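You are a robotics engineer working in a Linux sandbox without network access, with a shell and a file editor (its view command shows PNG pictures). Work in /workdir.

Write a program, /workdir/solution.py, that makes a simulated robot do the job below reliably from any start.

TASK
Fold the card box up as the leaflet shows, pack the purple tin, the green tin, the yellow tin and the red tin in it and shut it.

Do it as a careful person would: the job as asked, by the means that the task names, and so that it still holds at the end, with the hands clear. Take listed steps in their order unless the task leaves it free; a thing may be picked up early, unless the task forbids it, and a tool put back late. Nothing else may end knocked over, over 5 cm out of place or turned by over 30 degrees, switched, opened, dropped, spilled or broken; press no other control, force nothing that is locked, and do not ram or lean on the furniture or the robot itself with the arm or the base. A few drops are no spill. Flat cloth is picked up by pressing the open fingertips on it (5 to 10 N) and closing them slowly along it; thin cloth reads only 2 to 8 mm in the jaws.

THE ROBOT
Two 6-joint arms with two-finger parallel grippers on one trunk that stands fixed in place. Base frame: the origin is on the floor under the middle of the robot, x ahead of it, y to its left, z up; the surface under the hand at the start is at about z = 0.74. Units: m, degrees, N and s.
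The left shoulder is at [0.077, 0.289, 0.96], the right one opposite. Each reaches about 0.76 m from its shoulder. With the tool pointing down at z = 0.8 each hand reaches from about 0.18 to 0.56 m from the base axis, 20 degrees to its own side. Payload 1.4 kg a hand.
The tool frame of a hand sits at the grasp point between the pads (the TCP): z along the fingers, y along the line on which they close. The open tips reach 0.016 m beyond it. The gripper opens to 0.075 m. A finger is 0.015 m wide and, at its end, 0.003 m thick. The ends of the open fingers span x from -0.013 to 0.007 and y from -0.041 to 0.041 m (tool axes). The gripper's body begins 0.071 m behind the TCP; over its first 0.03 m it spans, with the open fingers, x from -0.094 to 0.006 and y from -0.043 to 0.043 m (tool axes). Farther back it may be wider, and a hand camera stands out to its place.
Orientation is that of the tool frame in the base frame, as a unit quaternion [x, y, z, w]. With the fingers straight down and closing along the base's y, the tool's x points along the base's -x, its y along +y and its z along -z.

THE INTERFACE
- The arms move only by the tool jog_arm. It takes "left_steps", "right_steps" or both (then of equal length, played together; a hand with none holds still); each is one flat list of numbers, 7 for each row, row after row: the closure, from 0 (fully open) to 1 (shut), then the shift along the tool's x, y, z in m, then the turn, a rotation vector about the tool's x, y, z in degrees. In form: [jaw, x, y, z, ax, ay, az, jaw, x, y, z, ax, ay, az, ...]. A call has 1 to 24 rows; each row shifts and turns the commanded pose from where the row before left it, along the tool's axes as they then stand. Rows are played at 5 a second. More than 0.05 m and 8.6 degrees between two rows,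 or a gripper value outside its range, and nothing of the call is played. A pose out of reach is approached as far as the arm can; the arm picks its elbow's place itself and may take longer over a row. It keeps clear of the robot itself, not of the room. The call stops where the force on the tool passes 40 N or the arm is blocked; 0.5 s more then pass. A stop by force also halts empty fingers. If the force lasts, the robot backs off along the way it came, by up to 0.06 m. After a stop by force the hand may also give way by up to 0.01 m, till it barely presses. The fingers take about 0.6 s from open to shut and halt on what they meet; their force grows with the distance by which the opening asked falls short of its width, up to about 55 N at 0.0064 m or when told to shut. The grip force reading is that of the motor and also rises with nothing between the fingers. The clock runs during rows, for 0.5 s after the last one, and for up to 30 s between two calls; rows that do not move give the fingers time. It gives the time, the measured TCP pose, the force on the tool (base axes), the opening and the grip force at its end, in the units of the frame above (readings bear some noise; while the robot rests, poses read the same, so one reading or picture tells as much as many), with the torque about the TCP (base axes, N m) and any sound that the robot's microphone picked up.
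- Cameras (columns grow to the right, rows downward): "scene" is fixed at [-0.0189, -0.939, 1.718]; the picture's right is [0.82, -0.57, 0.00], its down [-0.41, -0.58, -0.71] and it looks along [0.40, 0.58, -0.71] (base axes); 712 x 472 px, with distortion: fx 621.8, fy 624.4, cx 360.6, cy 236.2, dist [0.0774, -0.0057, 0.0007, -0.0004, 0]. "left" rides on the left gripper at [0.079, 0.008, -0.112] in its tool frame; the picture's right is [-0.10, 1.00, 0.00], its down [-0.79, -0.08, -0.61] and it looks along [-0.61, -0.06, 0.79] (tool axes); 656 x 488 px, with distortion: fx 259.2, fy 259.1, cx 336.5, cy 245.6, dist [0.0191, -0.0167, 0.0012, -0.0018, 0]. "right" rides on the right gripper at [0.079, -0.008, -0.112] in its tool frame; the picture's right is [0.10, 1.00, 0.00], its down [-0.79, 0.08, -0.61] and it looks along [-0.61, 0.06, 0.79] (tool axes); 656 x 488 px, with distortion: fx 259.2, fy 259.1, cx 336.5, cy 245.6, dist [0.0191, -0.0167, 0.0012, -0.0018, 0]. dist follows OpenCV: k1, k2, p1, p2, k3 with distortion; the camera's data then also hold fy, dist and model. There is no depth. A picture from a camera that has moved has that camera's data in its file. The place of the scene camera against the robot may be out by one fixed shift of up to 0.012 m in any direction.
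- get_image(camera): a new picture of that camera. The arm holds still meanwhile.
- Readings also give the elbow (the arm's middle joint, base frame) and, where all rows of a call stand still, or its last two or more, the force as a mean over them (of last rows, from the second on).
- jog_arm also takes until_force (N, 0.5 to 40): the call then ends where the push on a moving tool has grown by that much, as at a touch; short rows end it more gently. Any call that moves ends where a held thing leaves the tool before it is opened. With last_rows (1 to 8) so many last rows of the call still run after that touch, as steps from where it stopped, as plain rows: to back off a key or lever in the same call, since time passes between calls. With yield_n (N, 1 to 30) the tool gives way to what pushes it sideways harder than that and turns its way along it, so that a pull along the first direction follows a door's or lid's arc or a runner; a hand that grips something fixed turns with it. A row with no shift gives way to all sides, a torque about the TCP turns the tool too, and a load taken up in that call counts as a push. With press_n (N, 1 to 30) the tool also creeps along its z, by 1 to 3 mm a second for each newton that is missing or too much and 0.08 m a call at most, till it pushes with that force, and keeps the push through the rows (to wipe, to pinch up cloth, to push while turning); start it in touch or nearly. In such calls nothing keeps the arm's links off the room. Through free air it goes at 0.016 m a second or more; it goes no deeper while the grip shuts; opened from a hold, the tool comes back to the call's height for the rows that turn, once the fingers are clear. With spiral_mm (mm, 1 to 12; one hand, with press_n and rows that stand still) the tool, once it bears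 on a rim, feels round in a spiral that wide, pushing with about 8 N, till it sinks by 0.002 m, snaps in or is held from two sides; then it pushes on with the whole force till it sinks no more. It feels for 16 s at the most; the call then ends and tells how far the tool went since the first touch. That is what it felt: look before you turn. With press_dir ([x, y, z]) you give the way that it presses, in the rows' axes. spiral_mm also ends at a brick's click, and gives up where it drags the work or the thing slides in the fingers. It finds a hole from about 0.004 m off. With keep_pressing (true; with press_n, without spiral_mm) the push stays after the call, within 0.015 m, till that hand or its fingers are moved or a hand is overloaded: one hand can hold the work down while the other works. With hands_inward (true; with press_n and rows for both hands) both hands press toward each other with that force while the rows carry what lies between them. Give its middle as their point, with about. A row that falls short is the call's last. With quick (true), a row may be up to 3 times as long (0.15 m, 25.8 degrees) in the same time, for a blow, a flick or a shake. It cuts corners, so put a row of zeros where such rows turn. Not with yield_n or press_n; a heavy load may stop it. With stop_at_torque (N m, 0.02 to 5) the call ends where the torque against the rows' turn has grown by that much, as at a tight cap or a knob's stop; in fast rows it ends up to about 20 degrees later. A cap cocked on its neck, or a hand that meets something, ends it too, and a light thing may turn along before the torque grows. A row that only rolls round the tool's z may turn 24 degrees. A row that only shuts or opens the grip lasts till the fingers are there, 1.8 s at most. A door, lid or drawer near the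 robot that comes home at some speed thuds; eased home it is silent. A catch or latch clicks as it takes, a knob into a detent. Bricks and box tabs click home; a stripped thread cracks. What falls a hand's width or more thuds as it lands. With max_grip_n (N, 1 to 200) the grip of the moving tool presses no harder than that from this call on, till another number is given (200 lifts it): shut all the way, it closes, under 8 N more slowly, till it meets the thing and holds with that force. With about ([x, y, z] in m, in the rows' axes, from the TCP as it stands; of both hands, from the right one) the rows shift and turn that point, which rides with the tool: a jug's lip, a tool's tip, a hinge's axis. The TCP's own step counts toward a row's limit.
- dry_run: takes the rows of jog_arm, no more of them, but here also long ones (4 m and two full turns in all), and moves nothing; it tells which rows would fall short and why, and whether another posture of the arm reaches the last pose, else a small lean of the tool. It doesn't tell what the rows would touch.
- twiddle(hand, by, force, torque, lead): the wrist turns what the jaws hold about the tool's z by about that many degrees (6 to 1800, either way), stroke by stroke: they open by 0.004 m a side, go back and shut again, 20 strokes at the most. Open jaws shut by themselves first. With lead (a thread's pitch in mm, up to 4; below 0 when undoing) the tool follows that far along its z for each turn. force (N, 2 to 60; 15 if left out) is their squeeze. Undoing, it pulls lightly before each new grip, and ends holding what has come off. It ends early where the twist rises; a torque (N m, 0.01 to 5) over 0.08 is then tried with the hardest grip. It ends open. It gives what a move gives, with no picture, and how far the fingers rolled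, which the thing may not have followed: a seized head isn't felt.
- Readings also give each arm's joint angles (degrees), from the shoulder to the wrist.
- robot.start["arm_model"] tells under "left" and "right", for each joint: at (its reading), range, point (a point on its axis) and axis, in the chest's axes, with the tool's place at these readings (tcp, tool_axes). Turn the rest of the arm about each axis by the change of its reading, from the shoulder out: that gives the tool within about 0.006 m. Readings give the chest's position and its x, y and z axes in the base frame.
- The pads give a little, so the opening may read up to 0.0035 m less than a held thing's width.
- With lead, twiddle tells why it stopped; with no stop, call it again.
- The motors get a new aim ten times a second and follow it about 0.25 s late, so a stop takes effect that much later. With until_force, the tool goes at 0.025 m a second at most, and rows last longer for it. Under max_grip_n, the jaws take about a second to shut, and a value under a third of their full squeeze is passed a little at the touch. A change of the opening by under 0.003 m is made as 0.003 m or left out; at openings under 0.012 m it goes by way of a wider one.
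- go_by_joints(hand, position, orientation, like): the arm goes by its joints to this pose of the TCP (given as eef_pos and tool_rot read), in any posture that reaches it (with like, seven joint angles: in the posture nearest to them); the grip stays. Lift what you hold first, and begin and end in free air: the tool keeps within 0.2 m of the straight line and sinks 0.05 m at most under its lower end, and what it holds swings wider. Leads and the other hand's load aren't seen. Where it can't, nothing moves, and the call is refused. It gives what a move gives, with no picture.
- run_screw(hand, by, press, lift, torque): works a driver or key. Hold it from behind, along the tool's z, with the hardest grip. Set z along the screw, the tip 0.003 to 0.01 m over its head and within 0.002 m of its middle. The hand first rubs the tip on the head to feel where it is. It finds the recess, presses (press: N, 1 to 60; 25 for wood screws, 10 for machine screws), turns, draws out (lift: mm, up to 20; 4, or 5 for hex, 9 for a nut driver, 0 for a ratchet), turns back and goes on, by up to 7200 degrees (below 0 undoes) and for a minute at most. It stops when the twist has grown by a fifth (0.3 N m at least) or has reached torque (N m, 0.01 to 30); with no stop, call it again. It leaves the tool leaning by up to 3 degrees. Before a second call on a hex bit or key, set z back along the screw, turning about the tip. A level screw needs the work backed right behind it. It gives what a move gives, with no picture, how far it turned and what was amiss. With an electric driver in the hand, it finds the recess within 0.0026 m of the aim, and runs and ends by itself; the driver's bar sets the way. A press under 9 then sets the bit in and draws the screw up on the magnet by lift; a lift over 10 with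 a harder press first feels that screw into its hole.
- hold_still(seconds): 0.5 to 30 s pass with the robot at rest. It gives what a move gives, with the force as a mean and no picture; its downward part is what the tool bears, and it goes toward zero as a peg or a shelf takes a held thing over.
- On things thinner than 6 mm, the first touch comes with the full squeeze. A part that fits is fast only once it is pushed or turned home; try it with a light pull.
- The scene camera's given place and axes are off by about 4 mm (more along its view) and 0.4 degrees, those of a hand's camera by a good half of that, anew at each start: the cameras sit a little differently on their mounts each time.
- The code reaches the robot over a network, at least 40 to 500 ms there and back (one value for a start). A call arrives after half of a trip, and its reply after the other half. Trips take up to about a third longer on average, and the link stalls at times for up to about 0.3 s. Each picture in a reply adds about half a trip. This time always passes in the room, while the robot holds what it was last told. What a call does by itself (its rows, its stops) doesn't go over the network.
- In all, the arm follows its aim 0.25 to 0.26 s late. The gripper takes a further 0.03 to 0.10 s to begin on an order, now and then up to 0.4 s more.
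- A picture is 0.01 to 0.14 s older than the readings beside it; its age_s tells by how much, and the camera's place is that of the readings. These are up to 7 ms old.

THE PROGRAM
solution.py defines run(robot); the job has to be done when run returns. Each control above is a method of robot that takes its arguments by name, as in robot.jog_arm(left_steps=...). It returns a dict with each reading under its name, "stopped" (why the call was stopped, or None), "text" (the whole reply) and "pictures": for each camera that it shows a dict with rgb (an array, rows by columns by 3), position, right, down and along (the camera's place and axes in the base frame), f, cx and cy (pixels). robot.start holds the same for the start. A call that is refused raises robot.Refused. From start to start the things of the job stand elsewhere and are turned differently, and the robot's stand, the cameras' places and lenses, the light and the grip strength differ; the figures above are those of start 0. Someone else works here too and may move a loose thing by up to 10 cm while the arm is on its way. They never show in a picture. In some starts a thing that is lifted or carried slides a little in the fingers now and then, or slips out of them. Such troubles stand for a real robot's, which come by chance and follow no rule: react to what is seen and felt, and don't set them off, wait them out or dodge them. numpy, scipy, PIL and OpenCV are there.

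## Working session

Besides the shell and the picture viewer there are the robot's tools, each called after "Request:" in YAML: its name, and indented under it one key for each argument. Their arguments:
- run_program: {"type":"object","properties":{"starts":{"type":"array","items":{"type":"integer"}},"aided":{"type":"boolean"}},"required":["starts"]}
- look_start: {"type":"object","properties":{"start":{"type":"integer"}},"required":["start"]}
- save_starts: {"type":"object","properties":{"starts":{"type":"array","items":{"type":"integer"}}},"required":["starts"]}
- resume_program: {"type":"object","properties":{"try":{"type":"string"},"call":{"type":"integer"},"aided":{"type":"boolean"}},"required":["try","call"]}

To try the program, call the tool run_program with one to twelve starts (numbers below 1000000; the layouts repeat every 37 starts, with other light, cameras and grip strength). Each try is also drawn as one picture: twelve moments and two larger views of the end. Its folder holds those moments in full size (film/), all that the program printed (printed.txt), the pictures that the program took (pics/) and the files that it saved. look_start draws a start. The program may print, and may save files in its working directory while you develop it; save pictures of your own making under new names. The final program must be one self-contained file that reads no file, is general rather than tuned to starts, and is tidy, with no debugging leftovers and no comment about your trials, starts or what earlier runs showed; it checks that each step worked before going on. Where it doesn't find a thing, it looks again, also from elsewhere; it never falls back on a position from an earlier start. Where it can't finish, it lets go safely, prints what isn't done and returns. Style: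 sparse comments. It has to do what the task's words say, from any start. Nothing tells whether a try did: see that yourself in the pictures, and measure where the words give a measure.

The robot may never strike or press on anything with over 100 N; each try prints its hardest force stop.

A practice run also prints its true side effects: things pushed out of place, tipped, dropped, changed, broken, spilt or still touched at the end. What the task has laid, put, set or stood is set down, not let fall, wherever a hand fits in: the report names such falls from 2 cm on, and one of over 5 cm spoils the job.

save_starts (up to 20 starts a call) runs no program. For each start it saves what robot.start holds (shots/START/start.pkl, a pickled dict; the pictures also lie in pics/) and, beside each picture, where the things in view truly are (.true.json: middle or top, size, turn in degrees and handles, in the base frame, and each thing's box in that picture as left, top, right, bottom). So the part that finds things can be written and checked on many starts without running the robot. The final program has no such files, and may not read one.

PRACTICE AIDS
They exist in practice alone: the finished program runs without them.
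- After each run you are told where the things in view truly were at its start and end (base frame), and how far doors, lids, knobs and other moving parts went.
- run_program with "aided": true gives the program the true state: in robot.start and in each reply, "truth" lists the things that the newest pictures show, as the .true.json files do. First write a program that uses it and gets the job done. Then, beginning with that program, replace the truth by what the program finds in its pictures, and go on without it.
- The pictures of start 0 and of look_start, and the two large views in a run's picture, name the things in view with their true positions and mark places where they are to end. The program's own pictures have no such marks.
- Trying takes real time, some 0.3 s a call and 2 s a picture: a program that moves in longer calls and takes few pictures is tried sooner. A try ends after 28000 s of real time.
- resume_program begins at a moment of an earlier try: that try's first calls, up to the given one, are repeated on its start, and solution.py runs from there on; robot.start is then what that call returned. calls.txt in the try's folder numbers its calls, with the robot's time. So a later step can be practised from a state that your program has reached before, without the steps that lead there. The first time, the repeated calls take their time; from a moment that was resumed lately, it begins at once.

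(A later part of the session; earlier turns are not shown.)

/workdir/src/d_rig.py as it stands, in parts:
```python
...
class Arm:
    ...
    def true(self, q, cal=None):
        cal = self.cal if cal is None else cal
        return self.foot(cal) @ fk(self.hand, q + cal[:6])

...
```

```bash
cd /workdir; cat src/e_acts.py src/x_exp.py
```

```text
def toe(R):
    """The lowest point of the shut fingertips, in the tool's frame."""
    return np.stack(np.broadcast_arrays(-0.5 + 7.5 * np.clip(-R[..., 2, 0] / 0.09, -1, 1), 0, 16), -1)


def placed(R, point):
    """Poses turned as R that have this point of the tool at R's origin."""
    return R @ shift(*np.moveaxis(-np.asarray(point, float), -1, 0))


def along(T, *vector):
    return (T[..., :3, :3] @ np.stack(np.broadcast_arrays(*vector), -1)[..., None].astype(float))[..., 0]


Task = namedtuple('Task', 'hand poses cost conditions')
HOLD_GAPE = 50.0
SKIN = np.array([(x, y * (3 + 0.22 * d), 16 - d) for d in range(0, 41, 4) for x in (7, -8 - 0.9 * d) for y in (-1, 1)])


class Job(Rig):
    def holds(self, hand, xs, ys, push, box=None):
        """Ways to press on the blank with both fingertips."""
        x, y, roll, tilt = grid(xs, ys, np.arange(-180, 180, 30), [-45, -35, -25, -12, 0, 12, 25, 35, 45])
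        R = self.box.pose @ shift(x, y, CARD) @ rz(roll) @ ry(tilt) @ DOWN
        conditions = dict(width=HOLD_GAPE, force=np.array([0, 0, -push]), point=toe(R), touch=FLAT_PANELS, box=box)
        return Task(hand, placed(R, toe(R)), abs(tilt) / 150, conditions)

    def pair(self, work, hold, what, lever=None):
        """The best way for one hand to work while the other holds."""
        scores = [self.rate(task.hand, task.poses, **task.conditions) for task in (work, hold)]
        a, b = shortlist(scores[0], work.cost, 24), shortlist(scores[1], hold.cost, 400)
        if len(a) == 0 or len(b) == 0:
            raise Trouble(f'found no way for the {(hold if len(a) else work).hand} hand to {what}')
        gap = apart(*(self.bulk(task.hand, task.poses[rows], **rows_of(task.conditions, rows, len(task.poses))) for task, rows in ((work, a), (hold, b))))
        score = np.minimum(gap, np.minimum.outer(scores[0][a], scores[1][b]))
        cost = work.cost[a] + hold.cost[b].T + (lever(a, b) if lever else 0)
        i, j = np.unravel_index(np.argmax(merit(score, cost)), score.shape)
        print('  pair', what, work.hand, 'work %.2f hold %.2f gap %.2f cost %.2f' % (scores[0][a[i]], scores[1][b[j]], gap[i, j], cost[i, j]))
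        if score[i, j] < 0.05:
            raise Trouble(f'found no room for both hands to {what}')
        return a[i], hold.poses[b[j], 0]

    def hold(self, hand, pose, push, side=np.zeros(3)):
        arm, point = self.arms[hand], toe(pose)
        self.go(hand, shift(z=25) @ pose, HOLD_GAPE)
        self.land(hand, pose, point)
        pose = shift(*(apply(arm.pose, point) - apply(pose, point))) @ pose
        force = np.array([0, 0, -0.7 * push])
        for share in (0, 1):
            self.play(hand, [Step(pose, None, force + share * side, point)] * 3)
            force[2] -= np.clip(push + arm.force[2], -10, 10)
        self.busy.add(hand)
        print('  hold', hand, apply(inv(self.box.pose) @ arm.pose, point).round(), 'tilt %.0f' % np.degrees(np.arccos(-pose[2, 2])), arm.force.round())

    def let_go(self, hand, rise=30):
        arm = self.arms[hand]
        self.busy.discard(hand)
        self.play(hand, [Step(arm.goal)])
        self.move(hand, shift(z=rise) @ arm.goal, rest=0)

    def pry(self, hand, G, length, touch, vs):
        """Starts a flat flap off the table: one fingertip presses behind the crease, the other pad turns the edge up."""
        arm = self.arms[hand]
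        v, facing, cant, most = grid(vs, [-1, 1], [-25, -12, 0, 12, 25], [17, 22, 27, 32])
        lean = np.linspace(0, 1, 3) * (most + 3) - 3
        R = G @ shift(length - 69, v, CARD) @ ry(-lean) @ rx(cant) @ rz(90 * facing) @ DOWN
        heel = toe(R[:, :1]) + facing[..., None] * [0, 40, 0]
        i = self.choose(hand, placed(R, heel), GAPE, abs(cant) / 60 + (32 - most) / 30 + abs(v) / 500, 'start a fold', touch=touch,
                        force=along(G, -np.array([0, 5, 5]), 0, -28), point=heel)
        v, facing, cant, most, corner = v[i, 0], facing[i, 0], cant[i, 0], most[i, 0], heel[i, 0] * [1, 0, 1]
        print('  v', v, 'facing', facing, 'cant', cant, 'most', most)

        def inner(width):
            return corner + [0, facing * (width / 2 + 2.5), 0]

        def at(u, z, lean, point):
            return placed(G @ shift(u, v, z) @ ry(-lean) @ rx(cant) @ rz(90 * facing) @ DOWN, point)

        def log(tag, cam='scene'):
            self.picture(cam); T = inv(G) @ arm.pose
            print('  ', tag, 'w %.1f f %.0f' % (arm.width, arm.squeeze), apply(T, inner(arm.width)).round(1), (G[:3, :3].T @ arm.force).round(), 'b %.1f' % (-facing * np.degrees(np.arcsin(T[2, 1]))), state(self))

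        outer = corner - [0, facing * GAPE / 2, 0]
        self.go(hand, at(length + 8, 22, -3.5, outer), GAPE)
        before = self.box.pose
        self.look(hand)
        G = self.box.pose @ inv(before) @ G
        G = shift(z=self.land(hand, at(length + 8, 0, -3.5, outer), outer)) @ G
        u, v = apply(inv(G) @ arm.pose, inner(GAPE))[:2]
        force = np.array([0, 0, -20.0])

        def bear(leans, widths, width=0, **options):
            steps = [Step(at(u, CARD, b, inner(w)), w if width is None else width, along(G, *force), inner(w)) for b, w in zip(leans, widths)]
            self.play(hand, steps, **options)

        for _ in range(2):
            bear([-2.8] * 3, [GAPE] * 3, None)
            force[2] -= np.clip(31 + arm.force[2], -10, 10)
        bear([-2.8] * 5, [GAPE - 6] * 5, max_grip_n=11)
        log('squeeze')
        for n, b in enumerate(np.arange(2, most + 1, 5)):
            force[0] = -np.clip(b + 1, 0, 5)
            force[2] -= 0.5 * np.clip(31 + arm.force[2], -6, 6)
            bear([b - 3.3, b - 1.6, b, b], [arm.width] * 4, max_grip_n=9.5 + n % 2 * 0.5)
        log(b)
        u, width, full = apply(inv(G) @ arm.pose, inner(arm.width))[0], arm.width, force.copy()
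        steps = []
        for t in np.linspace(0, 1, 9)[1:]:
            w = width + (GAPE - width) * min(1, 2 * t)
            steps.append(Step(at(u, CARD, most * (1 - t) + 8 * t, inner(w)), w, along(G, *(0.7 * full * [(1 - t) ** 2, 0, 1 - t * t])), inner(w)))
        self.play(hand, steps + [Step(at(u, 30, 8, inner(GAPE)))] * 2, max_grip_n=200)
        log('back')

    def fold_side(self, name):
        hand, length, end = 'right', LENGTHS[name], name[:-4]
        touch = (name, 'base', end + 'front ear', end + 'back ear')
        s = 1 if end == 'far ' else -1
        if self.box.angles[name] < 8:
            self.pry(hand, self.box.crease(name) @ shift(z=-CARD / 2), length, touch, [-30, 0, 30])
            self.box.angles[name] = 19
            cheat(self)
        rest = self.box.angles[name]

        def corner(angle):
            return np.array([length * cos(angle) + 1.5 * sin(angle), 1.5 + length * sin(angle) - 1.5 * cos(angle)])

        low = max(2, corner(rest)[1] - 16)
        under = corner(rest)[1] - low
        way = [(corner(rest)[0] + 12, low, 0, 0)] + [(corner(rest)[0] + 1, low, push, 0) for push in (1, 3, 5)]
        way += [(*(corner(a) + [2, -under]), 6, 0) for a in np.arange(rest + 6, 75, 6) if corner(a)[1] - under < 30]
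        way += [(u, 31, 6, 0) for u in np.arange(way[-1][0] - 7, -16, -7)] + [(-22, 29, 6, 2), (-27, 26, 6, 5)]
        way = np.array(way)
        G = self.box.crease(name) @ shift(z=-CARD / 2)
        v, facing, lean, cant, wide = grid(s * np.array([-50, -30, -10]), [-1, 1], [-15, -8, -3, 3, 10], [-35, -20, -10, 0, 10, 20, 35], [0, 1])
        R = ry(-lean) @ rx(cant) @ rz(90 * facing) @ DOWN
        u, z, push, _ = way[[0, 3, -7, -1]].T
        gape = wide * np.interp(u, (-30, 0, 35), (20, 35, GAPE))
        nose = toe(G @ R) + (facing * np.where(wide, -gape / 2, 3))[..., None] * [0, 1, 0]
        conditions = dict(width=gape, force=along(G, -push, 0, 0), point=nose, touch=touch, box=self.box.but({name: np.array([rest, rest, 80, 138])}))
        cost = abs(cant) / 200 + (lean + 15) / 60 - 0.15 * wide + 9 * wide * (low - GAPE * sin(lean) < 6)
        work = Task(hand, placed(G @ shift(u, v, z) @ R, nose), cost, conditions)
        hold = self.holds(OTHER[hand], s * np.array([-30, -10, 10]), [-10, 15, 40, 60], 25)
        spot = apply(inv(G) @ hold.poses[:, 0], TIP)
        i, pose = self.pair(work, hold, 'fold the ' + name, lambda a, b: abs(v[a] - spot[b, 1]) / 300 - spot[b, 0] / 400)
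        print('  v', v[i], 'facing', facing[i], 'lean', lean[i], 'cant', cant[i], 'wide', wide[i])
        R, nose, v, facing, wide = R[i, 0], nose[i, 0], v[i, 0], facing[i, 0], wide[i, 0]

        def at(u, z, push=0, down=0):
            gape = wide * np.interp(u, (-30, 0, 35), (20, 35, GAPE))
            point = np.array([nose[0], facing * (-gape / 2 if wide else 3), nose[2]])
            return Step(placed(G @ shift(u, v, z) @ R, point), gape, along(G, -push, 0, -down), point)

        def log(tag):
            self.picture('scene'); a = self.arms[hand]
            print('  ', tag, apply(inv(G) @ a.pose, nose * [1, a.width / 75 if wide else 1, 1]).round(1), (G[:3, :3].T @ a.force).round(), state(self))

        self.go(hand, at(way[0, 0], low + 30).pose, wide * GAPE)
        self.hold(OTHER[hand], pose, 25, along(G, 2, 0, 0))
        self.play(hand, [at(way[0, 0], low + 12)] + [at(*row) for row in way] + [at(*way[-1])] * 3)
        log('over')
        self.call('hold_still', seconds=5)
        self.play(hand, [at(-20, 30, 4), at(-5, 32, 2), at(15, 34), at(25, 45), at(25, 70)])
        self.let_go(OTHER[hand])
        self.box.angles[name] = 78
        log('done')

    def fold_ear(self, name):
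        side, front = PANELS[name].parent, 'front' in name
        E = self.box.crease(name)
        up = np.sign(E[2, 1])
        rest = self.box.angles[name]
        angles = np.r_[rest - 22, np.arange(rest - 5, 155, 10), 160]
        P = E @ ry(-angles)
        roll, spin, tilt, toward = grid(np.arange(-180, 180, 20), [0, 0.4, 0.8], [0, 15, 30, 42], np.arange(-90, 91, 45))
        R = ori(roll - up * spin * (angles - 80), tilt, toward)
        poses = placed(shift(*apply(P, [0, up * 0, 0]).T) @ R, TIP)
        skin = apply(inv(P) @ poses, SKIN)
        lead = np.where(up * skin[..., 1] < 19, skin[..., 2], -99)
        weight = np.exp((lead - lead.max(-1, keepdims=True)) / 2)
        contact = (skin * weight[..., None]).sum(-2) / weight.sum(-1)[..., None]
        depth = lead.max(-1) + CARD / 2
        poses = shift(*np.moveaxis(along(P, 46 - contact[..., 0], 0, -depth), -1, 0)) @ poses
        force = along(P, 0, 0, np.interp(angles, (rest, rest + 10, 120, 160), (0, 0.8, 0.8, 0.5)))
        key = np.linspace(0, len(angles) - 1, 6).astype(int)
        conditions = dict(width=0, force=force[key], touch=(name, side), box=self.box.but({name: np.maximum(angles[key], rest)}))
        cost = tilt / 100 + depth.mean(-1, keepdims=True) / 20 + abs(contact[..., 0]).max(-1, keepdims=True) / 40 + tilt / 100 + 9 * ((tilt == 0) & (toward != 0))
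        hand = 'left' if front else 'right'
        hold = self.holds(OTHER[hand], [-30, 0, 30], [-30, -65, -112] if front else [20, 50], 14)
        i, pose = self.pair(Task(hand, poses[:, key], cost, conditions), hold, 'fold the ' + name)
        print('  roll', roll[i], 'spin', spin[i], 'tilt', tilt[i], 'toward', toward[i])
        poses = poses[i]
        self.go(hand, shift(z=40) @ poses[0], 0)
        self.hold(OTHER[hand], pose, 14)
        self.play(hand, [Step(shift(z=20) @ poses[0]), Step(poses[0])] + [Step(T, 0, F) for T, F in zip(poses, force)] + [Step(poses[-1], 0, force[-1])] * 3)
        self.picture(hand); print('  over', (P[-1, :3, :3].T @ (self.arms[hand].pose - poses[-1])[:3, 3]).round(), state(self))
        self.call('hold_still', seconds=2)
        back = [T for T, a in zip(poses, angles) if a > 70][::-2]
        self.play(hand, [Step(T) for T in back + [shift(z=20) @ back[-1], shift(z=45) @ back[-1]]])
        self.box.angles[name] = 90
        self.let_go(OTHER[hand])
        self.picture(hand); print('  done', state(self))

    def start_front(self, hand='left'):
        self.pry(hand, self.box.crease('top') @ shift(z=-CARD / 2), 60, ('front', 'top', 'inner'), [-47, -15, 0, 15, 47])
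        self.box.angles.update(top=6, inner=6)

    def fold_front(self):
        hand, arm = 'left', self.arms['left']
        G = self.box.crease('front') @ shift(z=-CARD / 2)
        # Leading fingertip (out, up), tilt, opening, push, and the wall's three angles there.
        way = np.array([(118, 2, 20, 0, 0, 0, 6, 6), (106, 2, 24, 0, 2, 2, 7, 7), (94, 7, 30, 0, 3, 8, 10, 10), (79, 20, 35, 0, 3, 20, 15, 15),
                        (62, 38, 40, 0, 3, 35, 20, 20), (45, 52, 40, 20, 3, 45, 24, 24), (25, 62, 40, 40, 3, 55, 28, 28), (0, 68, 40, 40, 3, 68, 34, 34),
                        (-28, 68, 40, 40, 5, 88, 38, 38), (-38, 55, 24, 44, 5, 90, 46, 46), (-35, 38, 18, 39, 4, 90, 60, 60),
                        (-26, 26, 10, 29, 3, 90, 74, 74), (-17, 20, 3, 19, 2, 90, 84, 84), (-12, 19, 0, 14, 1, 90, 88, 88)], float)
        v, facing, cant = grid([-15, 0, 15], [-1, 1], [-35, -25, -12, 0, 12, 25, 35])

        def path(way, v, facing, cant):
            u, z, tilt, gape, push = way.T[:5]
            R = G @ shift(u, v, z) @ ry(tilt) @ rx(cant) @ rz(90 * facing) @ DOWN
            point = (facing * gape / 2)[..., None] * [0, 1, 0] + TIP
            return placed(R, point), gape, along(G, -push, 0, 0), point

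        poses, gape, force, point = path(way, v, facing, cant)
        box = self.box.but(dict(zip(('front', 'top', 'inner'), way.T[5:])))
        conditions = dict(width=gape, force=force, point=point, box=box, touch=('front', 'top', 'inner', 'near front ear', 'far front ear'))
        hold = self.holds(OTHER[hand], [-20, 0, 20], [-50, -35], 25)
        i, pose = self.pair(Task(hand, poses, abs(cant) / 60 + abs(v) / 100, conditions), hold, 'fold the front wall')
        print('  v', v[i], 'facing', facing[i], 'cant', cant[i])
        fine = np.array([np.interp(np.arange(0, len(way) - 0.9, 1 / 3), np.arange(len(way)), column) for column in way.T]).T
        steps = [Step(*step) for step in zip(*path(fine, v[i], facing[i], cant[i]))]

        def log(tag, step):
            self.picture('right'); T = inv(G) @ arm.pose
            print('  ', tag, 'w %.0f f %.0f' % (arm.width, arm.squeeze), apply(T, step.point).round(), (G[:3, :3].T @ arm.force).round(), state(self), [l for l in self.text.split('\n') if 'sound' in l or 'click' in l])

        self.go(hand, shift(z=25) @ steps[0].pose, 0)
        self.hold(OTHER[hand], pose, 25)
        self.play(hand, [steps[0]._replace(pose=shift(z=10) @ steps[0].pose), steps[0]])
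        for k in range(1, len(steps), 3):
            self.play(hand, steps[k:k + 3])
            if k > 4: log(fine[k + 2, :2], steps[k + 2])
        self.play(hand, [steps[-1]._replace(width=0, force=np.zeros(3))] * 4)
        log('pinch', steps[-1])
        self.play(hand, [steps[-1]._replace(width=30, force=np.zeros(3))] * 4)
        log('open', steps[-1])
        self.move(hand, shift(z=60) @ arm.goal)
        self.let_go(OTHER[hand])
        log('done', steps[-1])

    def look(self, hand):
        B, n = local(self, hand)
        print('  look', n, untwist(inv(self.box.pose) @ B).round(1) if n else '')
        if n > 40:
            tip = self.arms[hand].pose[:3, 3]
            F = flatten(B)
            self.box.pose = shift(*(tip - apply(F @ inv(B), tip))[:2], 0) @ F


FLAT_PANELS = ('base', 'front', 'top', 'inner', 'back', 'lid')


import pickle, os, time
NAMES = {'card box ' + k: v for k, v in {'front wall': 'front', 'wall top': 'top', 'inner wall': 'inner', 'back wall': 'back', 'lid': 'lid', 'tuck flap': 'tuck'}.items()}
for _a, _b in (('right', 'near'), ('left', 'far')):
    for _c, _d in (('side', 'side'), ('front ear', 'front ear'), ('back ear', 'back ear'), ('lid wing', 'wing')):
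        NAMES[f'card box {_a} {_c}'] = f'{_b} {_d}'
def _note(g, reply):
    g.truth = reply.get('truth') or []
    if not hasattr(g, 'ta'): g.ta = {}; g.tbox = None; g.ttins = {}
    g.fresh = set()
    for t in g.truth:
        n = t['name']
        if 'now' in t:
            k = NAMES.get(n, 'tuck' if 'flap' in n else n); g.ta[k] = t['now']; g.fresh.add(k)
        elif n.endswith(' tin'): g.ttins[n] = np.array(t['centre']) * 1000 - [0, 0, 10]
        elif n == 'card box':
            c = np.array(t['centre']) * 1000; yaw = t['yaw'] - 180; num = den = 0
            for u in g.truth:
                k = NAMES.get(u['name'])
                if k in PANELS and PANELS[k].parent == 'base':
                    m = PANELS[k].hinge; d = np.array(u['pivot'][:2]) * 1000 - c[:2]
                    num += m[0] * d[1] - m[1] * d[0]; den += m[0] * d[0] + m[1] * d[1]
            if den > 10000 and t['tilt'] < 3: yaw = (atan(num, den) + ((yaw + 180) % 360 - 180)) / 2
            g.tbox = shift(c[0], c[1], TABLE) @ rz(yaw); g.ttilt = t['tilt']; g.tz = c[2]
Rig.note = _note
def state(g):
    D = inv(g.box.pose) @ g.gauge @ g.tbox
    return 'box d(%.0f %.0f %.1f) t%s ' % (D[0, 3], D[1, 3], atan(D[1, 0], D[0, 0]), g.ttilt) + ' '.join(
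        '%s%s%.0f' % (''.join(w[0] for w in k.split()) if ' ' in k else k, '=' if k in g.fresh else '~', v) for k, v in g.ta.items() if abs(v) > 0.7)
def cheat(g, cam='scene'):
    g.picture(cam); s = state(g)
    g.box = Box(flatten(g.gauge @ g.tbox), {k: v for k, v in g.ta.items() if k in PANELS})
    g.tins = {k: apply(g.gauge, v) for k, v in g.ttins.items()}
    return s
def checkpoint(g, name):
    d = {k: v for k, v in g.__dict__.items() if k != 'robot'}
    d.update(arms={h: a.__dict__ for h, a in g.arms.items()}, box=g.box.__dict__, fixtures={k: tuple(v) for k, v in g.fixtures.items()})
    pickle.dump(d, open(name + '.pkl', 'wb')); print('checkpoint', name, 'call', g.calls)
def restore(robot, path, cls=None):
    d = pickle.load(open('/workdir/runs/' + path, 'rb')); cls = cls or Job
    g = cls.__new__(cls); g.__dict__.update(d); g.robot = robot
    for h in HANDS:
        a = Arm.__new__(Arm); a.__dict__.update(d['arms'][h]); g.arms[h] = a
    g.__dict__.setdefault('busy', set())
    g.box = Box(**d['box']); g.fixtures = {k: Solid(*v) for k, v in d['fixtures'].items()} | FIXTURES
    return g
def leaflet(x, y, yaw=-3):
    return Solid(shift(x, y, TABLE) @ rz(yaw) @ ry(20) @ shift(40, 0, 140), np.array([40, 210, 141]), 0)
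def begin(robot, cls=None):
    g = (cls or Job)(robot); g.note(robot.start); g.gauge = np.eye(4); g.box = Box(g.tbox); cheat(g)
    g.fixtures['leaflet'] = leaflet(g.box.pose[0, 3] + 175, g.box.pose[1, 3])
    for h in ('right', 'left'):
        g.park(OTHER[h]); s = -SIDE[h]
        for p, R in (([0, -20 * s, 170], ori(0, 10, 30 * s)), ([0, -20 * s, 120], ori(70 * s, 25, 70 * s)), ([-20, -30 * s, 60], ori(100 * s, 10, 0)),
                     ([0, -10 * s, 70], ori(40 * s, 35, 90 * s)), ([20, -40 * s, 140], ori(-10 * s, 25, 0)), ([10, -60 * s, 60], ori(-50 * s, 15, 60 * s))):
            g.go(h, g.box.pose @ shift(*p) @ R @ shift(*-TIP)); f = g.survey(h)
    g.gauge = g.box.pose @ inv(g.tbox)
    print('gauge', untwist(inv(g.tbox) @ g.box.pose).round(1), [a.cal[:6].round(1) for a in g.arms.values()], [a.sag.round(2) for a in g.arms.values()])
    return g
def local(g, h):
    a = g.arms[h]; f = fit_flat(g.picture(h), inv(a.camera(a.links)) @ g.box.pose)
    return (a.camera(a.links) @ f[0], f[1]) if f else (None, 0)
def why(g, hand, poses, width, force=None, point=TIP, box=None, touch=(), top=3):
    arm = g.arms[hand]; q, slack = arm.solve(poses); pushed = q if force is None else arm.loaded(q, force, point)
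    parts = {'j%d' % (j + 1): np.minimum(np.minimum(q, pushed) - LOWEST, HIGHEST - np.maximum(q, pushed))[..., j] / 8 for j in range(6)}
    parts['reach'] = np.minimum(slack, np.minimum(q, pushed)[..., 2] - FORE_BEND - 12) / 10
    c = arm.balls(q, np.broadcast_to(width, slack.shape)); need = np.minimum(0.2 * FROM_TIP, 20)
    for name, solid in (g.fixtures | {n: tin_solid(p) for n, p in g.tins.items()} | (box or g.box).solids()).items():
        gap = distance(solid, c) - RADII
        parts[name] = (np.where(ON_FINGER, np.inf, gap / need) if name in touch else np.where(FROM_TIP > 15, gap / need, np.inf) if name == 'table' else gap / (need + 4)).min(-1)
    parts['trunk'] = (distance(BOARD, balls(hand, pushed, np.broadcast_to(width, slack.shape))) - RADII - 7).min(-1) / 12
    tot = np.min([v.min(-1) for v in parts.values()], 0)
    for i in np.argsort(-tot)[:top]:
        print('  why', hand, i, ' '.join('%s[%d]=%.2f' % (k, v[i].argmin(), v[i].min()) for k, v in sorted(parts.items(), key=lambda kv: kv[1][i].min())[:3]))
_rate = Rig.rate
def _rate2(g, hand, poses, width, **k):
    s = _rate(g, hand, poses, width, **k)
    if s.max() < getattr(g, 'explain', 0.3): why(g, hand, poses, width, **k)
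    return s
Rig.rate = _rate2
```

```bash
cd /workdir; ls; ls tmp | head -100; ls runs/039_start1 runs/039_start1/pics | head -60; cat tmp/r.py; cat src/c_see.py; cat tools/mock.py
```

```text
__pycache__
pics
runs
shots
solution.py
src
start0
tmp
tools
a.png
a1.py
a2.py
a3.py
a4.py
e1.py
e10.py
e11.py
e12.py
e2.py
e3.py
e4.py
e5.py
e6.py
e7.py
e8.py
e9.py
fits.pkl
m.png
mock
r.py
stroke.py
top.py
v1.py
runs/039_start1:
calls.txt
ears.pkl
film
film.png
front.pkl
pics
printed.txt
solution.py

runs/039_start1/pics:
136_scene.json
136_scene.png
139_left.json
139_left.png
149_scene.json
149_scene.png
158_scene.json
158_scene.png
160_scene.json
160_scene.png
161_scene.json
161_scene.png
173_left.json
173_left.png
179_left.json
179_left.png
180_scene.json
180_scene.png
194_left.json
194_left.png
200_left.json
200_left.png
201_scene.json
201_scene.png
216_right.json
216_right.png
218_right.json
218_right.png
220_right.json
220_right.png
222_right.json
222_right.png
224_right.json
224_right.png
226_right.json
226_right.png
228_right.json
228_right.png
231_right.json
231_right.png
233_right.json
233_right.png
235_right.json
235_right.png
237_right.json
237_right.png
239_right.json
239_right.png
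241_right.json
def run(robot):
    g=restore(robot,'037_start1/sides.pkl')
    g.start_front(); cheat(g)
    for name in ('near front ear','far front ear'):
        g.fold_ear(name); cheat(g)
    checkpoint(g,'ears')
    g.fold_front(); cheat(g); checkpoint(g,'front')


HALF_OUTLINE = [(0, 194.5), (31, 194.5), (32, 197.3), (63, 197.3), (64, 194.5), (80.5, 194.5), (83, 139), (88, 139), None,
                (89.5, 143.4), (125.5, 143.4), (135.7, 124), (135.7, 83.8), (137.7, 83.8), (137.7, -83.8), (135.7, -83.8),
                (135.7, -124), (125.5, -143.4), (89.5, -143.4), None, (83, -144.5), (93, -149), (104, -159), (113, -170),
                (120, -183), (124.3, -191), (124.3, -279.5), (83, -294), None, (76, -302), (65, -344.5), (0, -344.5)]

def samples(line, step=4.0):
    P, N = [], []
    for a, b in zip(line[:-1], line[1:]):
        if a is None or b is None: continue
        a, b = np.array(a, float), np.array(b, float); L = np.linalg.norm(b - a)
        n = int(L / step)
        for i in range(n):
            p = a + (b - a) * (i + 0.5) / n; t = (b - a) / L
            for m in (1, -1):
                P.append([m * p[0], p[1], 3.0]); N.append([-m * t[1], t[0], 0])
    return np.array(P), np.array(N)
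RIM, RIM_N = samples(HALF_OUTLINE)

def project(p, X):
    z = np.maximum(X[..., 2], 1)
    x, y = X[..., 0] / z, X[..., 1] / z
    k1, k2, p1, p2, k3 = p['dist']
    r2 = np.minimum(x * x + y * y, 3.0)
    g = 1 + r2 * (k1 + r2 * (k2 + r2 * k3))
    u = x * g + 2 * p1 * x * y + p2 * (r2 + 2 * x * x)
    v = y * g + p1 * (r2 + 2 * y * y) + 2 * p2 * x * y
    return np.stack([p['f'] * u + p['cx'], p['fy'] * v + p['cy']], -1)

def sample(im, uv):
    uv = uv.astype(np.float32)
    s = uv.shape[:-1]
    uv = uv.reshape(s[0], -1, 2)
    return cv2.remap(im, uv[..., 0], uv[..., 1], cv2.INTER_LINEAR, borderMode=cv2.BORDER_CONSTANT, borderValue=np.nan).reshape(s)

def fit_flat(p, V, mask=None, ranges=(30, 20, 12, 8, 5, 3, 3)):
    rgb = p['rgb'].astype(np.float32)
    sm = cv2.GaussianBlur(rgb, (0, 0), 0.8)
    F = np.log(sm[..., 0] + 8) - np.log(sm[..., 2] + 8)
    g = project(p, apply(V, np.array([[x, y, 3] for x in np.linspace(-80, 80, 9) for y in np.linspace(-280, 160, 20)])))
    lum = sm.sum(2)
    f = sample(F, g); l = sample(lum, g); ok = np.isfinite(f) & (l > 0.6 * np.nanpercentile(l, 80))
    card = np.median(f[ok])
    Cs = np.exp(-((F - card) / 0.22) ** 2).astype(np.float32)
    dark = cv2.dilate((lum < 0.42 * np.median(l[ok])).astype(np.uint8), np.ones((1, 1)))
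    dark = cv2.dilate(cv2.morphologyEx(dark, cv2.MORPH_OPEN, np.ones((7, 7))), np.ones((7, 7)))
    if mask is not None: dark |= mask
    Cs[dark > 0] = np.nan
    rel = sm[..., 0] - sm[..., 2] * np.exp(card - 0.5)
    rel = (rel / np.median(sample(rel, g)[ok])).astype(np.float32); rel[dark > 0] = np.nan
    V0 = V.copy()
    for R in ranges:
        X = apply(V, RIM); uv = project(p, X)
        t = project(p, apply(V, RIM + np.cross(RIM_N, [0, 0, 1]))) - uv
        n = np.c_[t[:, 1], -t[:, 0]]; n /= np.linalg.norm(n, axis=1)[:, None] + 1e-9
        n *= np.sign(((project(p, apply(V, RIM + RIM_N)) - uv) * n).sum(1))[:, None]
        w = 4 if R > 3 else 2
        s = np.arange(-R - w, R + w + .1, 0.5)
        prof = sample(Cs if R > 3 else rel, uv[:, None] + n[:, None] * s[None, :, None])
        k = 2 * w
        step = sum(prof[:, k - i:len(s) - k - i] - prof[:, k + i:len(s) - k + i] for i in range(1, k + 1)) / k
        step = np.nan_to_num(step, nan=-1)
        j = step.argmax(1); best = step.max(1); d = s[k:-k][j]
        good = (best > 0.35) & (X[:, 2] > 30) & (j > 0) & (j < step.shape[1] - 1)
        if good.sum() < 20: return None
        target = uv + n * d[:, None]
        for it in range(4):
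            X = apply(V, RIM); uv = project(p, X)
            r = ((target - uv) * n).sum(1)
            J = np.stack([((project(p, apply(twist(e * 1e-2), X)) - uv) * n).sum(1) / 1e-2 for e in np.eye(6)], 1)
            W = good / (1 + (r / max(0.7, R / 5)) ** 2) ** 2
            e0 = untwist(V @ inv(V0))
            pr = np.array([1 / 15] * 3 + [1 / 4] * 3) ** 2 * max(1, R / 3) ** 2
            H = J.T @ (J * W[:, None]) + np.diag(pr)
            V = twist(np.linalg.solve(H, J.T @ (W * r) - pr * e0)) @ V
    inl = good & (abs(r) < 1.5)
    return V, inl.sum(), np.sqrt(np.mean(r[inl] ** 2)), np.linalg.inv(H)
"""Kinematic stand-in: python3 tools/mock.py START [ckpt]"""
import sys, os, json, pickle, numpy as np
sys.path.insert(0,'/workdir'); sys.path.insert(0,'/workdir/tools')
import solution as S
from dev import truth
from scipy.spatial.transform import Rotation as Rot
class Mock:
    class Refused(Exception): pass
    def __init__(s,n):
        s.start=pickle.load(open(f'/workdir/shots/{n}/start.pkl','rb')); s.start['truth']=list(truth(n).values())
        s.T={h:S.tool_pose(s.start,h) for h in S.HANDS}; s.w={h:0.075 for h in S.HANDS}; s.rows=0
    def reply(s):
        r=dict(s.start); r['stopped']=None; r['text']=''
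        for h in S.HANDS:
            r[h+'_eef_pos']=(s.T[h][:3,3]/1000).tolist(); r[h+'_tool_rot']=Rot.from_matrix(s.T[h][:3,:3]).as_quat().tolist(); r[h+'_grip_width']=s.w[h]
        return r
    def jog_arm(s,**a):
        for h in S.HANDS:
            R=np.reshape(a.get(h+'_steps',[]),(-1,7)); assert len(R)<=24; s.rows+=len(R)
            for r in R:
                assert 0<=r[0]<=1 and np.linalg.norm(r[1:4])<=0.05 and np.linalg.norm(r[4:])<=8.6,r
                s.T[h]=s.T[h]@S.twist(np.r_[r[1:4]*1000,r[4:]]); s.w[h]=0.075*(1-r[0])
        return s.reply()
    def hold_still(s,seconds): return s.reply()
    def get_image(s,camera): return {'pictures':s.start['pictures'],'truth':s.start['truth']}
if __name__=='__main__':
    os.makedirs('/workdir/tmp/mock',exist_ok=True); os.chdir('/workdir/tmp/mock')
    m=Mock(int(sys.argv[1]) if len(sys.argv)>1 else 1)
    if hasattr(S,'fit_flat'): S.fit_flat=lambda *a,**k: None
    old=S.restore
    def restore(robot,path,cls=None):
        g=old(robot,path,cls); m.T={h:a.command for h,a in g.arms.items()}; return g
    S.restore=restore; S.Rig.land=lambda s,h,p,pt=None:(s.move(h,p),0)[1]
    S.cheat=lambda g,cam='scene':''
    S.run(m); print('rows',m.rows)
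```

View /workdir/start0/pics/000_scene.png

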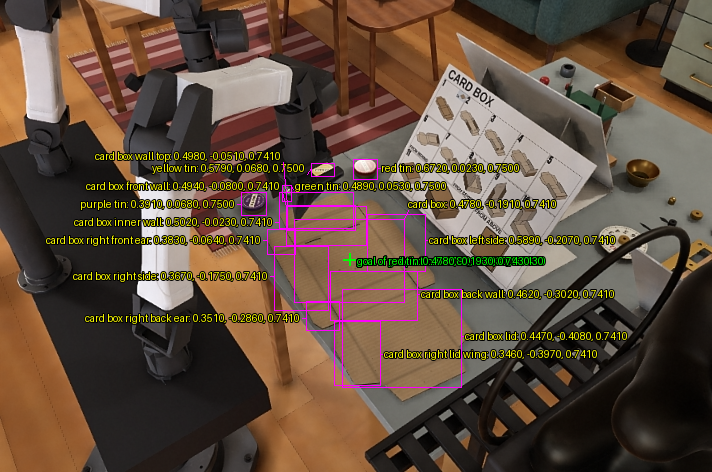

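```bash
cd /workdir; python3 -c "
import json,glob
for f in glob.glob('shots/1/pics/*scene*.true.json'):
    d=json.load(open(f))
    d=d if isinstance(d,list) else d.get('things',d)
    for t in d: print({k:v for k,v in t.items() if k not in ('box','box_px')})
"; ls pics; tail -30 runs/039_start1/printed.txt
```

```text
{'name': 'card box', 'centre': [0.372, -0.068, 0.741], 'size': [0.173, 0.173, 0.003], 'yaw': 170.0, 'tilt': 0, 'foot_top_z': [0.74, 0.743]}
{'name': 'purple tin', 'centre': [0.247, 0.244, 0.75], 'size': [0.055, 0.055, 0.02], 'yaw': 68.0, 'tilt': 0, 'foot_top_z': [0.74, 0.76]}
{'name': 'card box inside', 'top': [0.372, -0.07, 0.743], 'size': [0.146, 0.136], 'yaw': 170.0}
{'name': 'green tin', 'centre': [0.344, 0.269, 0.75], 'size': [0.055, 0.055, 0.02], 'yaw': -8.0, 'tilt': 0, 'foot_top_z': [0.74, 0.76]}
{'name': 'yellow tin', 'centre': [0.422, 0.243, 0.75], 'size': [0.055, 0.055, 0.02], 'yaw': -84.0, 'tilt': 0, 'foot_top_z': [0.74, 0.76]}
{'name': 'red tin', 'centre': [0.509, 0.229, 0.75], 'size': [0.055, 0.055, 0.02], 'yaw': -97.0, 'tilt': 0, 'foot_top_z': [0.74, 0.76]}
{'name': 'card box right side', 'centre': [0.262, -0.049, 0.741], 'moves': 'turns', 'axis': [0.17, 0.99, 0.0], 'pivot': [0.287, -0.054, 0.741], 'now': 0.0, 'shut_open': [90.0, 0.0]}
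{'name': 'card box right front ear', 'centre': [0.281, 0.061, 0.741], 'handles': [[0.289, 0.083, 0.741]], 'moves': 'turns', 'axis': [0.99, -0.17, 0.0], 'pivot': [0.275, 0.033, 0.741], 'now': -0.0, 'shut_open': [90.0, 0.0]}
{'name': 'card box front wall', 'centre': [0.392, 0.042, 0.741], 'moves': 'turns', 'axis': [0.99, -0.17, 0.0], 'pivot': [0.387, 0.017, 0.741], 'now': -0.0, 'shut_open': [90.0, 0.0]}
{'name': 'card box wall top', 'centre': [0.396, 0.071, 0.741], 'moves': 'turns', 'axis': [0.99, -0.17, 0.0], 'pivot': [0.396, 0.067, 0.741], 'now': -0.0, 'shut_open': [90.0, 0.0]}
{'name': 'card box right back ear', 'centre': [0.243, -0.16, 0.741], 'handles': [[0.244, -0.182, 0.741]], 'moves': 'turns', 'axis': [-0.99, 0.17, 0.0], 'pivot': [0.247, -0.131, 0.741], 'now': 0.0, 'shut_open': [90.0, 0.0]}
{'name': 'card box inner wall', 'centre': [0.401, 0.099, 0.741], 'handles': [[0.404, 0.116, 0.741]], 'moves': 'turns', 'axis': [0.99, -0.17, 0.0], 'pivot': [0.397, 0.074, 0.741], 'now': -0.0, 'shut_open': [90.0, 0.0]}
{'name': 'card box back wall', 'centre': [0.353, -0.179, 0.741], 'moves': 'turns', 'axis': [-0.99, 0.17, 0.0], 'pivot': [0.358, -0.154, 0.741], 'now': -0.0, 'shut_open': [90.0, 0.0]}
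{'name': 'card box left side', 'centre': [0.483, -0.087, 0.741], 'moves': 'turns', 'axis': [-0.17, -0.99, 0.0], 'pivot': [0.458, -0.083, 0.741], 'now': 0.0, 'shut_open': [90.0, 0.0]}
{'name': 'card box left front ear', 'centre': [0.502, 0.023, 0.741], 'handles': [[0.496, 0.048, 0.741]], 'moves': 'turns', 'axis': [0.99, -0.17, 0.0], 'pivot': [0.498, -0.006, 0.741], 'now': -0.0, 'shut_open': [90.0, 0.0]}
{'name': 'card box right lid wing', 'centre': [0.234, -0.27, 0.741], 'handles': [[0.217, -0.28, 0.741]], 'moves': 'turns', 'axis': [0.17, 0.99, 0.0], 'pivot': [0.254, -0.271, 0.741], 'now': 0.0, 'shut_open': [90.0, 0.0]}
  land right -2.5 F -1.1 -> -10.3 rise 0.5 [-1.   0.3]
  hold right [ -31. -112.    4.] tilt 0 [ -3.  -1. -13.]
  over [-6. -2.  5.] box d(10 -10 -6.7) t0 ns=104 nfe=7 top=2 nbe=-6 inner=8 fs~79 ffe~-1 fbe=-1
  done box d(14 -8 -9.0) t0 ns=84 nfe=7 top=2 nbe=-6 inner=8 fs~79 ffe~-1 fbe=-1
  pair fold the far front ear left work 1.50 hold 1.50 gap 1.34 cost 1.29
  roll [-20] spin [0.8] tilt [15] toward [-45]
  land right -2.5 F -1.3 -> -8.5 rise 0.1 [-0.4  1.2]
  hold right [ -32. -111.    4.] tilt 12 [ -3.   1. -12.]
  over [ 0. -2. -0.] box d(-0 -0 0.0) t0 ns=84 nfe~7 top=2 nbe=-6 inner~8 fs=71 ffe=155 fbe=-1
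  done box d(-0 -0 0.0) t0 ns=84 nfe~7 top=2 nbe=-6 inner=8 fs=71 ffe=90 fbe=-1
checkpoint ears call 166
  pair fold the front wall left work 1.50 hold 1.50 gap 1.71 cost 0.28
  v [0] facing [-1] cant [-12]
  land right -2.5 F -1.2 -> -6.5 rise 0.2 [-0.5  0.8]
  hold right [-26. -47.   4.] tilt 12 [ -4.  -0. -24.]
   [79. 20.] w 0 f 46 [103.  -2.   9.] [-11.   2.  -0.] box d(0 -1 -0.2) t0 ns=84 nfe~7 top=4 nbe=-6 inner=12 fs=71 ffe=90 fbe=-1 []
   [62. 38.] w 0 f 46 [83. -4. 28.] [-8. -0. -2.] box d(0 -5 -0.9) t0 ns=81 nfe~7 front=1 top=18 nbe=-6 inner=41 fs=71 ffe=90 fbe=-1 []
   [45. 52.] w 20 f 0 [51. -3. 47.] [-4.  5.  3.] box d(0 -5 -0.9) t0 ns=58 nfe~7 front=9 top=19 nbe=-6 inner=64 fs=71 ffe=90 fbe=-1 []
   [25. 62.] w 40 f 0 [35. -3. 60.] [-10.  -0.  -4.] box d(0 -5 -0.9) t0 ns=34 nfe~7 front=27 top=17 nbe=-3 inner=65 fs=71 ffe=90 fbe=-1 []
   [ 0. 68.] w 40 f 0 [-3. -2. 76.] [-5.  3. -4.] box d(0 -5 -0.9) t0 ns=23 nfe~7 front=60 top=16 nbe=-2 inner=61 fs=71 ffe=90 fbe=-1 []
   [-28.  68.] w 40 f 2 [-36.  -1.  78.] [-3.  2. -1.] box d(0 -5 -0.9) t0 ns=24 nfe~7 front=90 top=12 nbe=-2 inner=49 fs=71 ffe=97 fbe=-1 []
   [-38.  55.] w 44 f 1 [-56.  -1.  69.] [-1. -0. -2.] box d(0 -5 -0.9) t0 ns=27 nfe~7 front=104 top=12 nbe=-2 inner=50 fs=68 ffe=146 fbe=-1 []
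   [-35.  38.] w 39 f 3 [-55.  -3.  57.] [-1. -1. -9.] box d(0 -5 -0.9) t0 ns=28 nfe~7 front=109 top=15 nbe=-2 inner=60 fs=62 ffe=151 fbe=-1 []
   [-26.  26.] w 28 f 5 [-53.  -3.  49.] [ -1.  -4. -15.] box d(0 -5 -0.9) t0 ns=34 nfe~7 front=121 top=16 nbe=-3 inner=66 fs=48 ffe=159 fbe=-1 []
   [-17.  20.] w 21 f 16 [-50.  -4.  43.] [  0.  -4. -19.] box d(0 -5 -0.9) t0 ns=34 nfe=163 front=128 top=20 nbe=-3 inner=76 fs=35 ffe=163 fbe=-1 []
   [-12.  19.] w 17 f 26 [-49.  -4.  42.] [  1.  -4. -28.] box d(0 -5 -0.9) t0 ns=29 nfe=165 front=129 top=16 nbe=-2 inner=87 fs=30 ffe=166 fbe=-1 []
   pinch w 8 f 45 [-50.  -3.  44.] [  4.  -3. -26.] box d(0 -5 -0.9) t0 ns=27 nfe=163 front=131 top=-14 nbe=-2 inner=117 fs=27 ffe=164 fbe=-1 []
   open w 31 f 4 [-46.  -6.  33.] [  5.  -1. -14.] box d(0 -5 -0.9) t0 ns=26 nfe=163 front=128 top=6 nbe=-2 inner=100 fs=27 ffe=163 fbe=-1 []
   done w 30 f 0 [-13.  -1.  77.] [ 0. -1.  2.] box d(0 -5 -0.8) t0 ns=10 nfe~163 front=81 top=7 inner=105 fs=10 ffe=116 []
checkpoint front call 209
```

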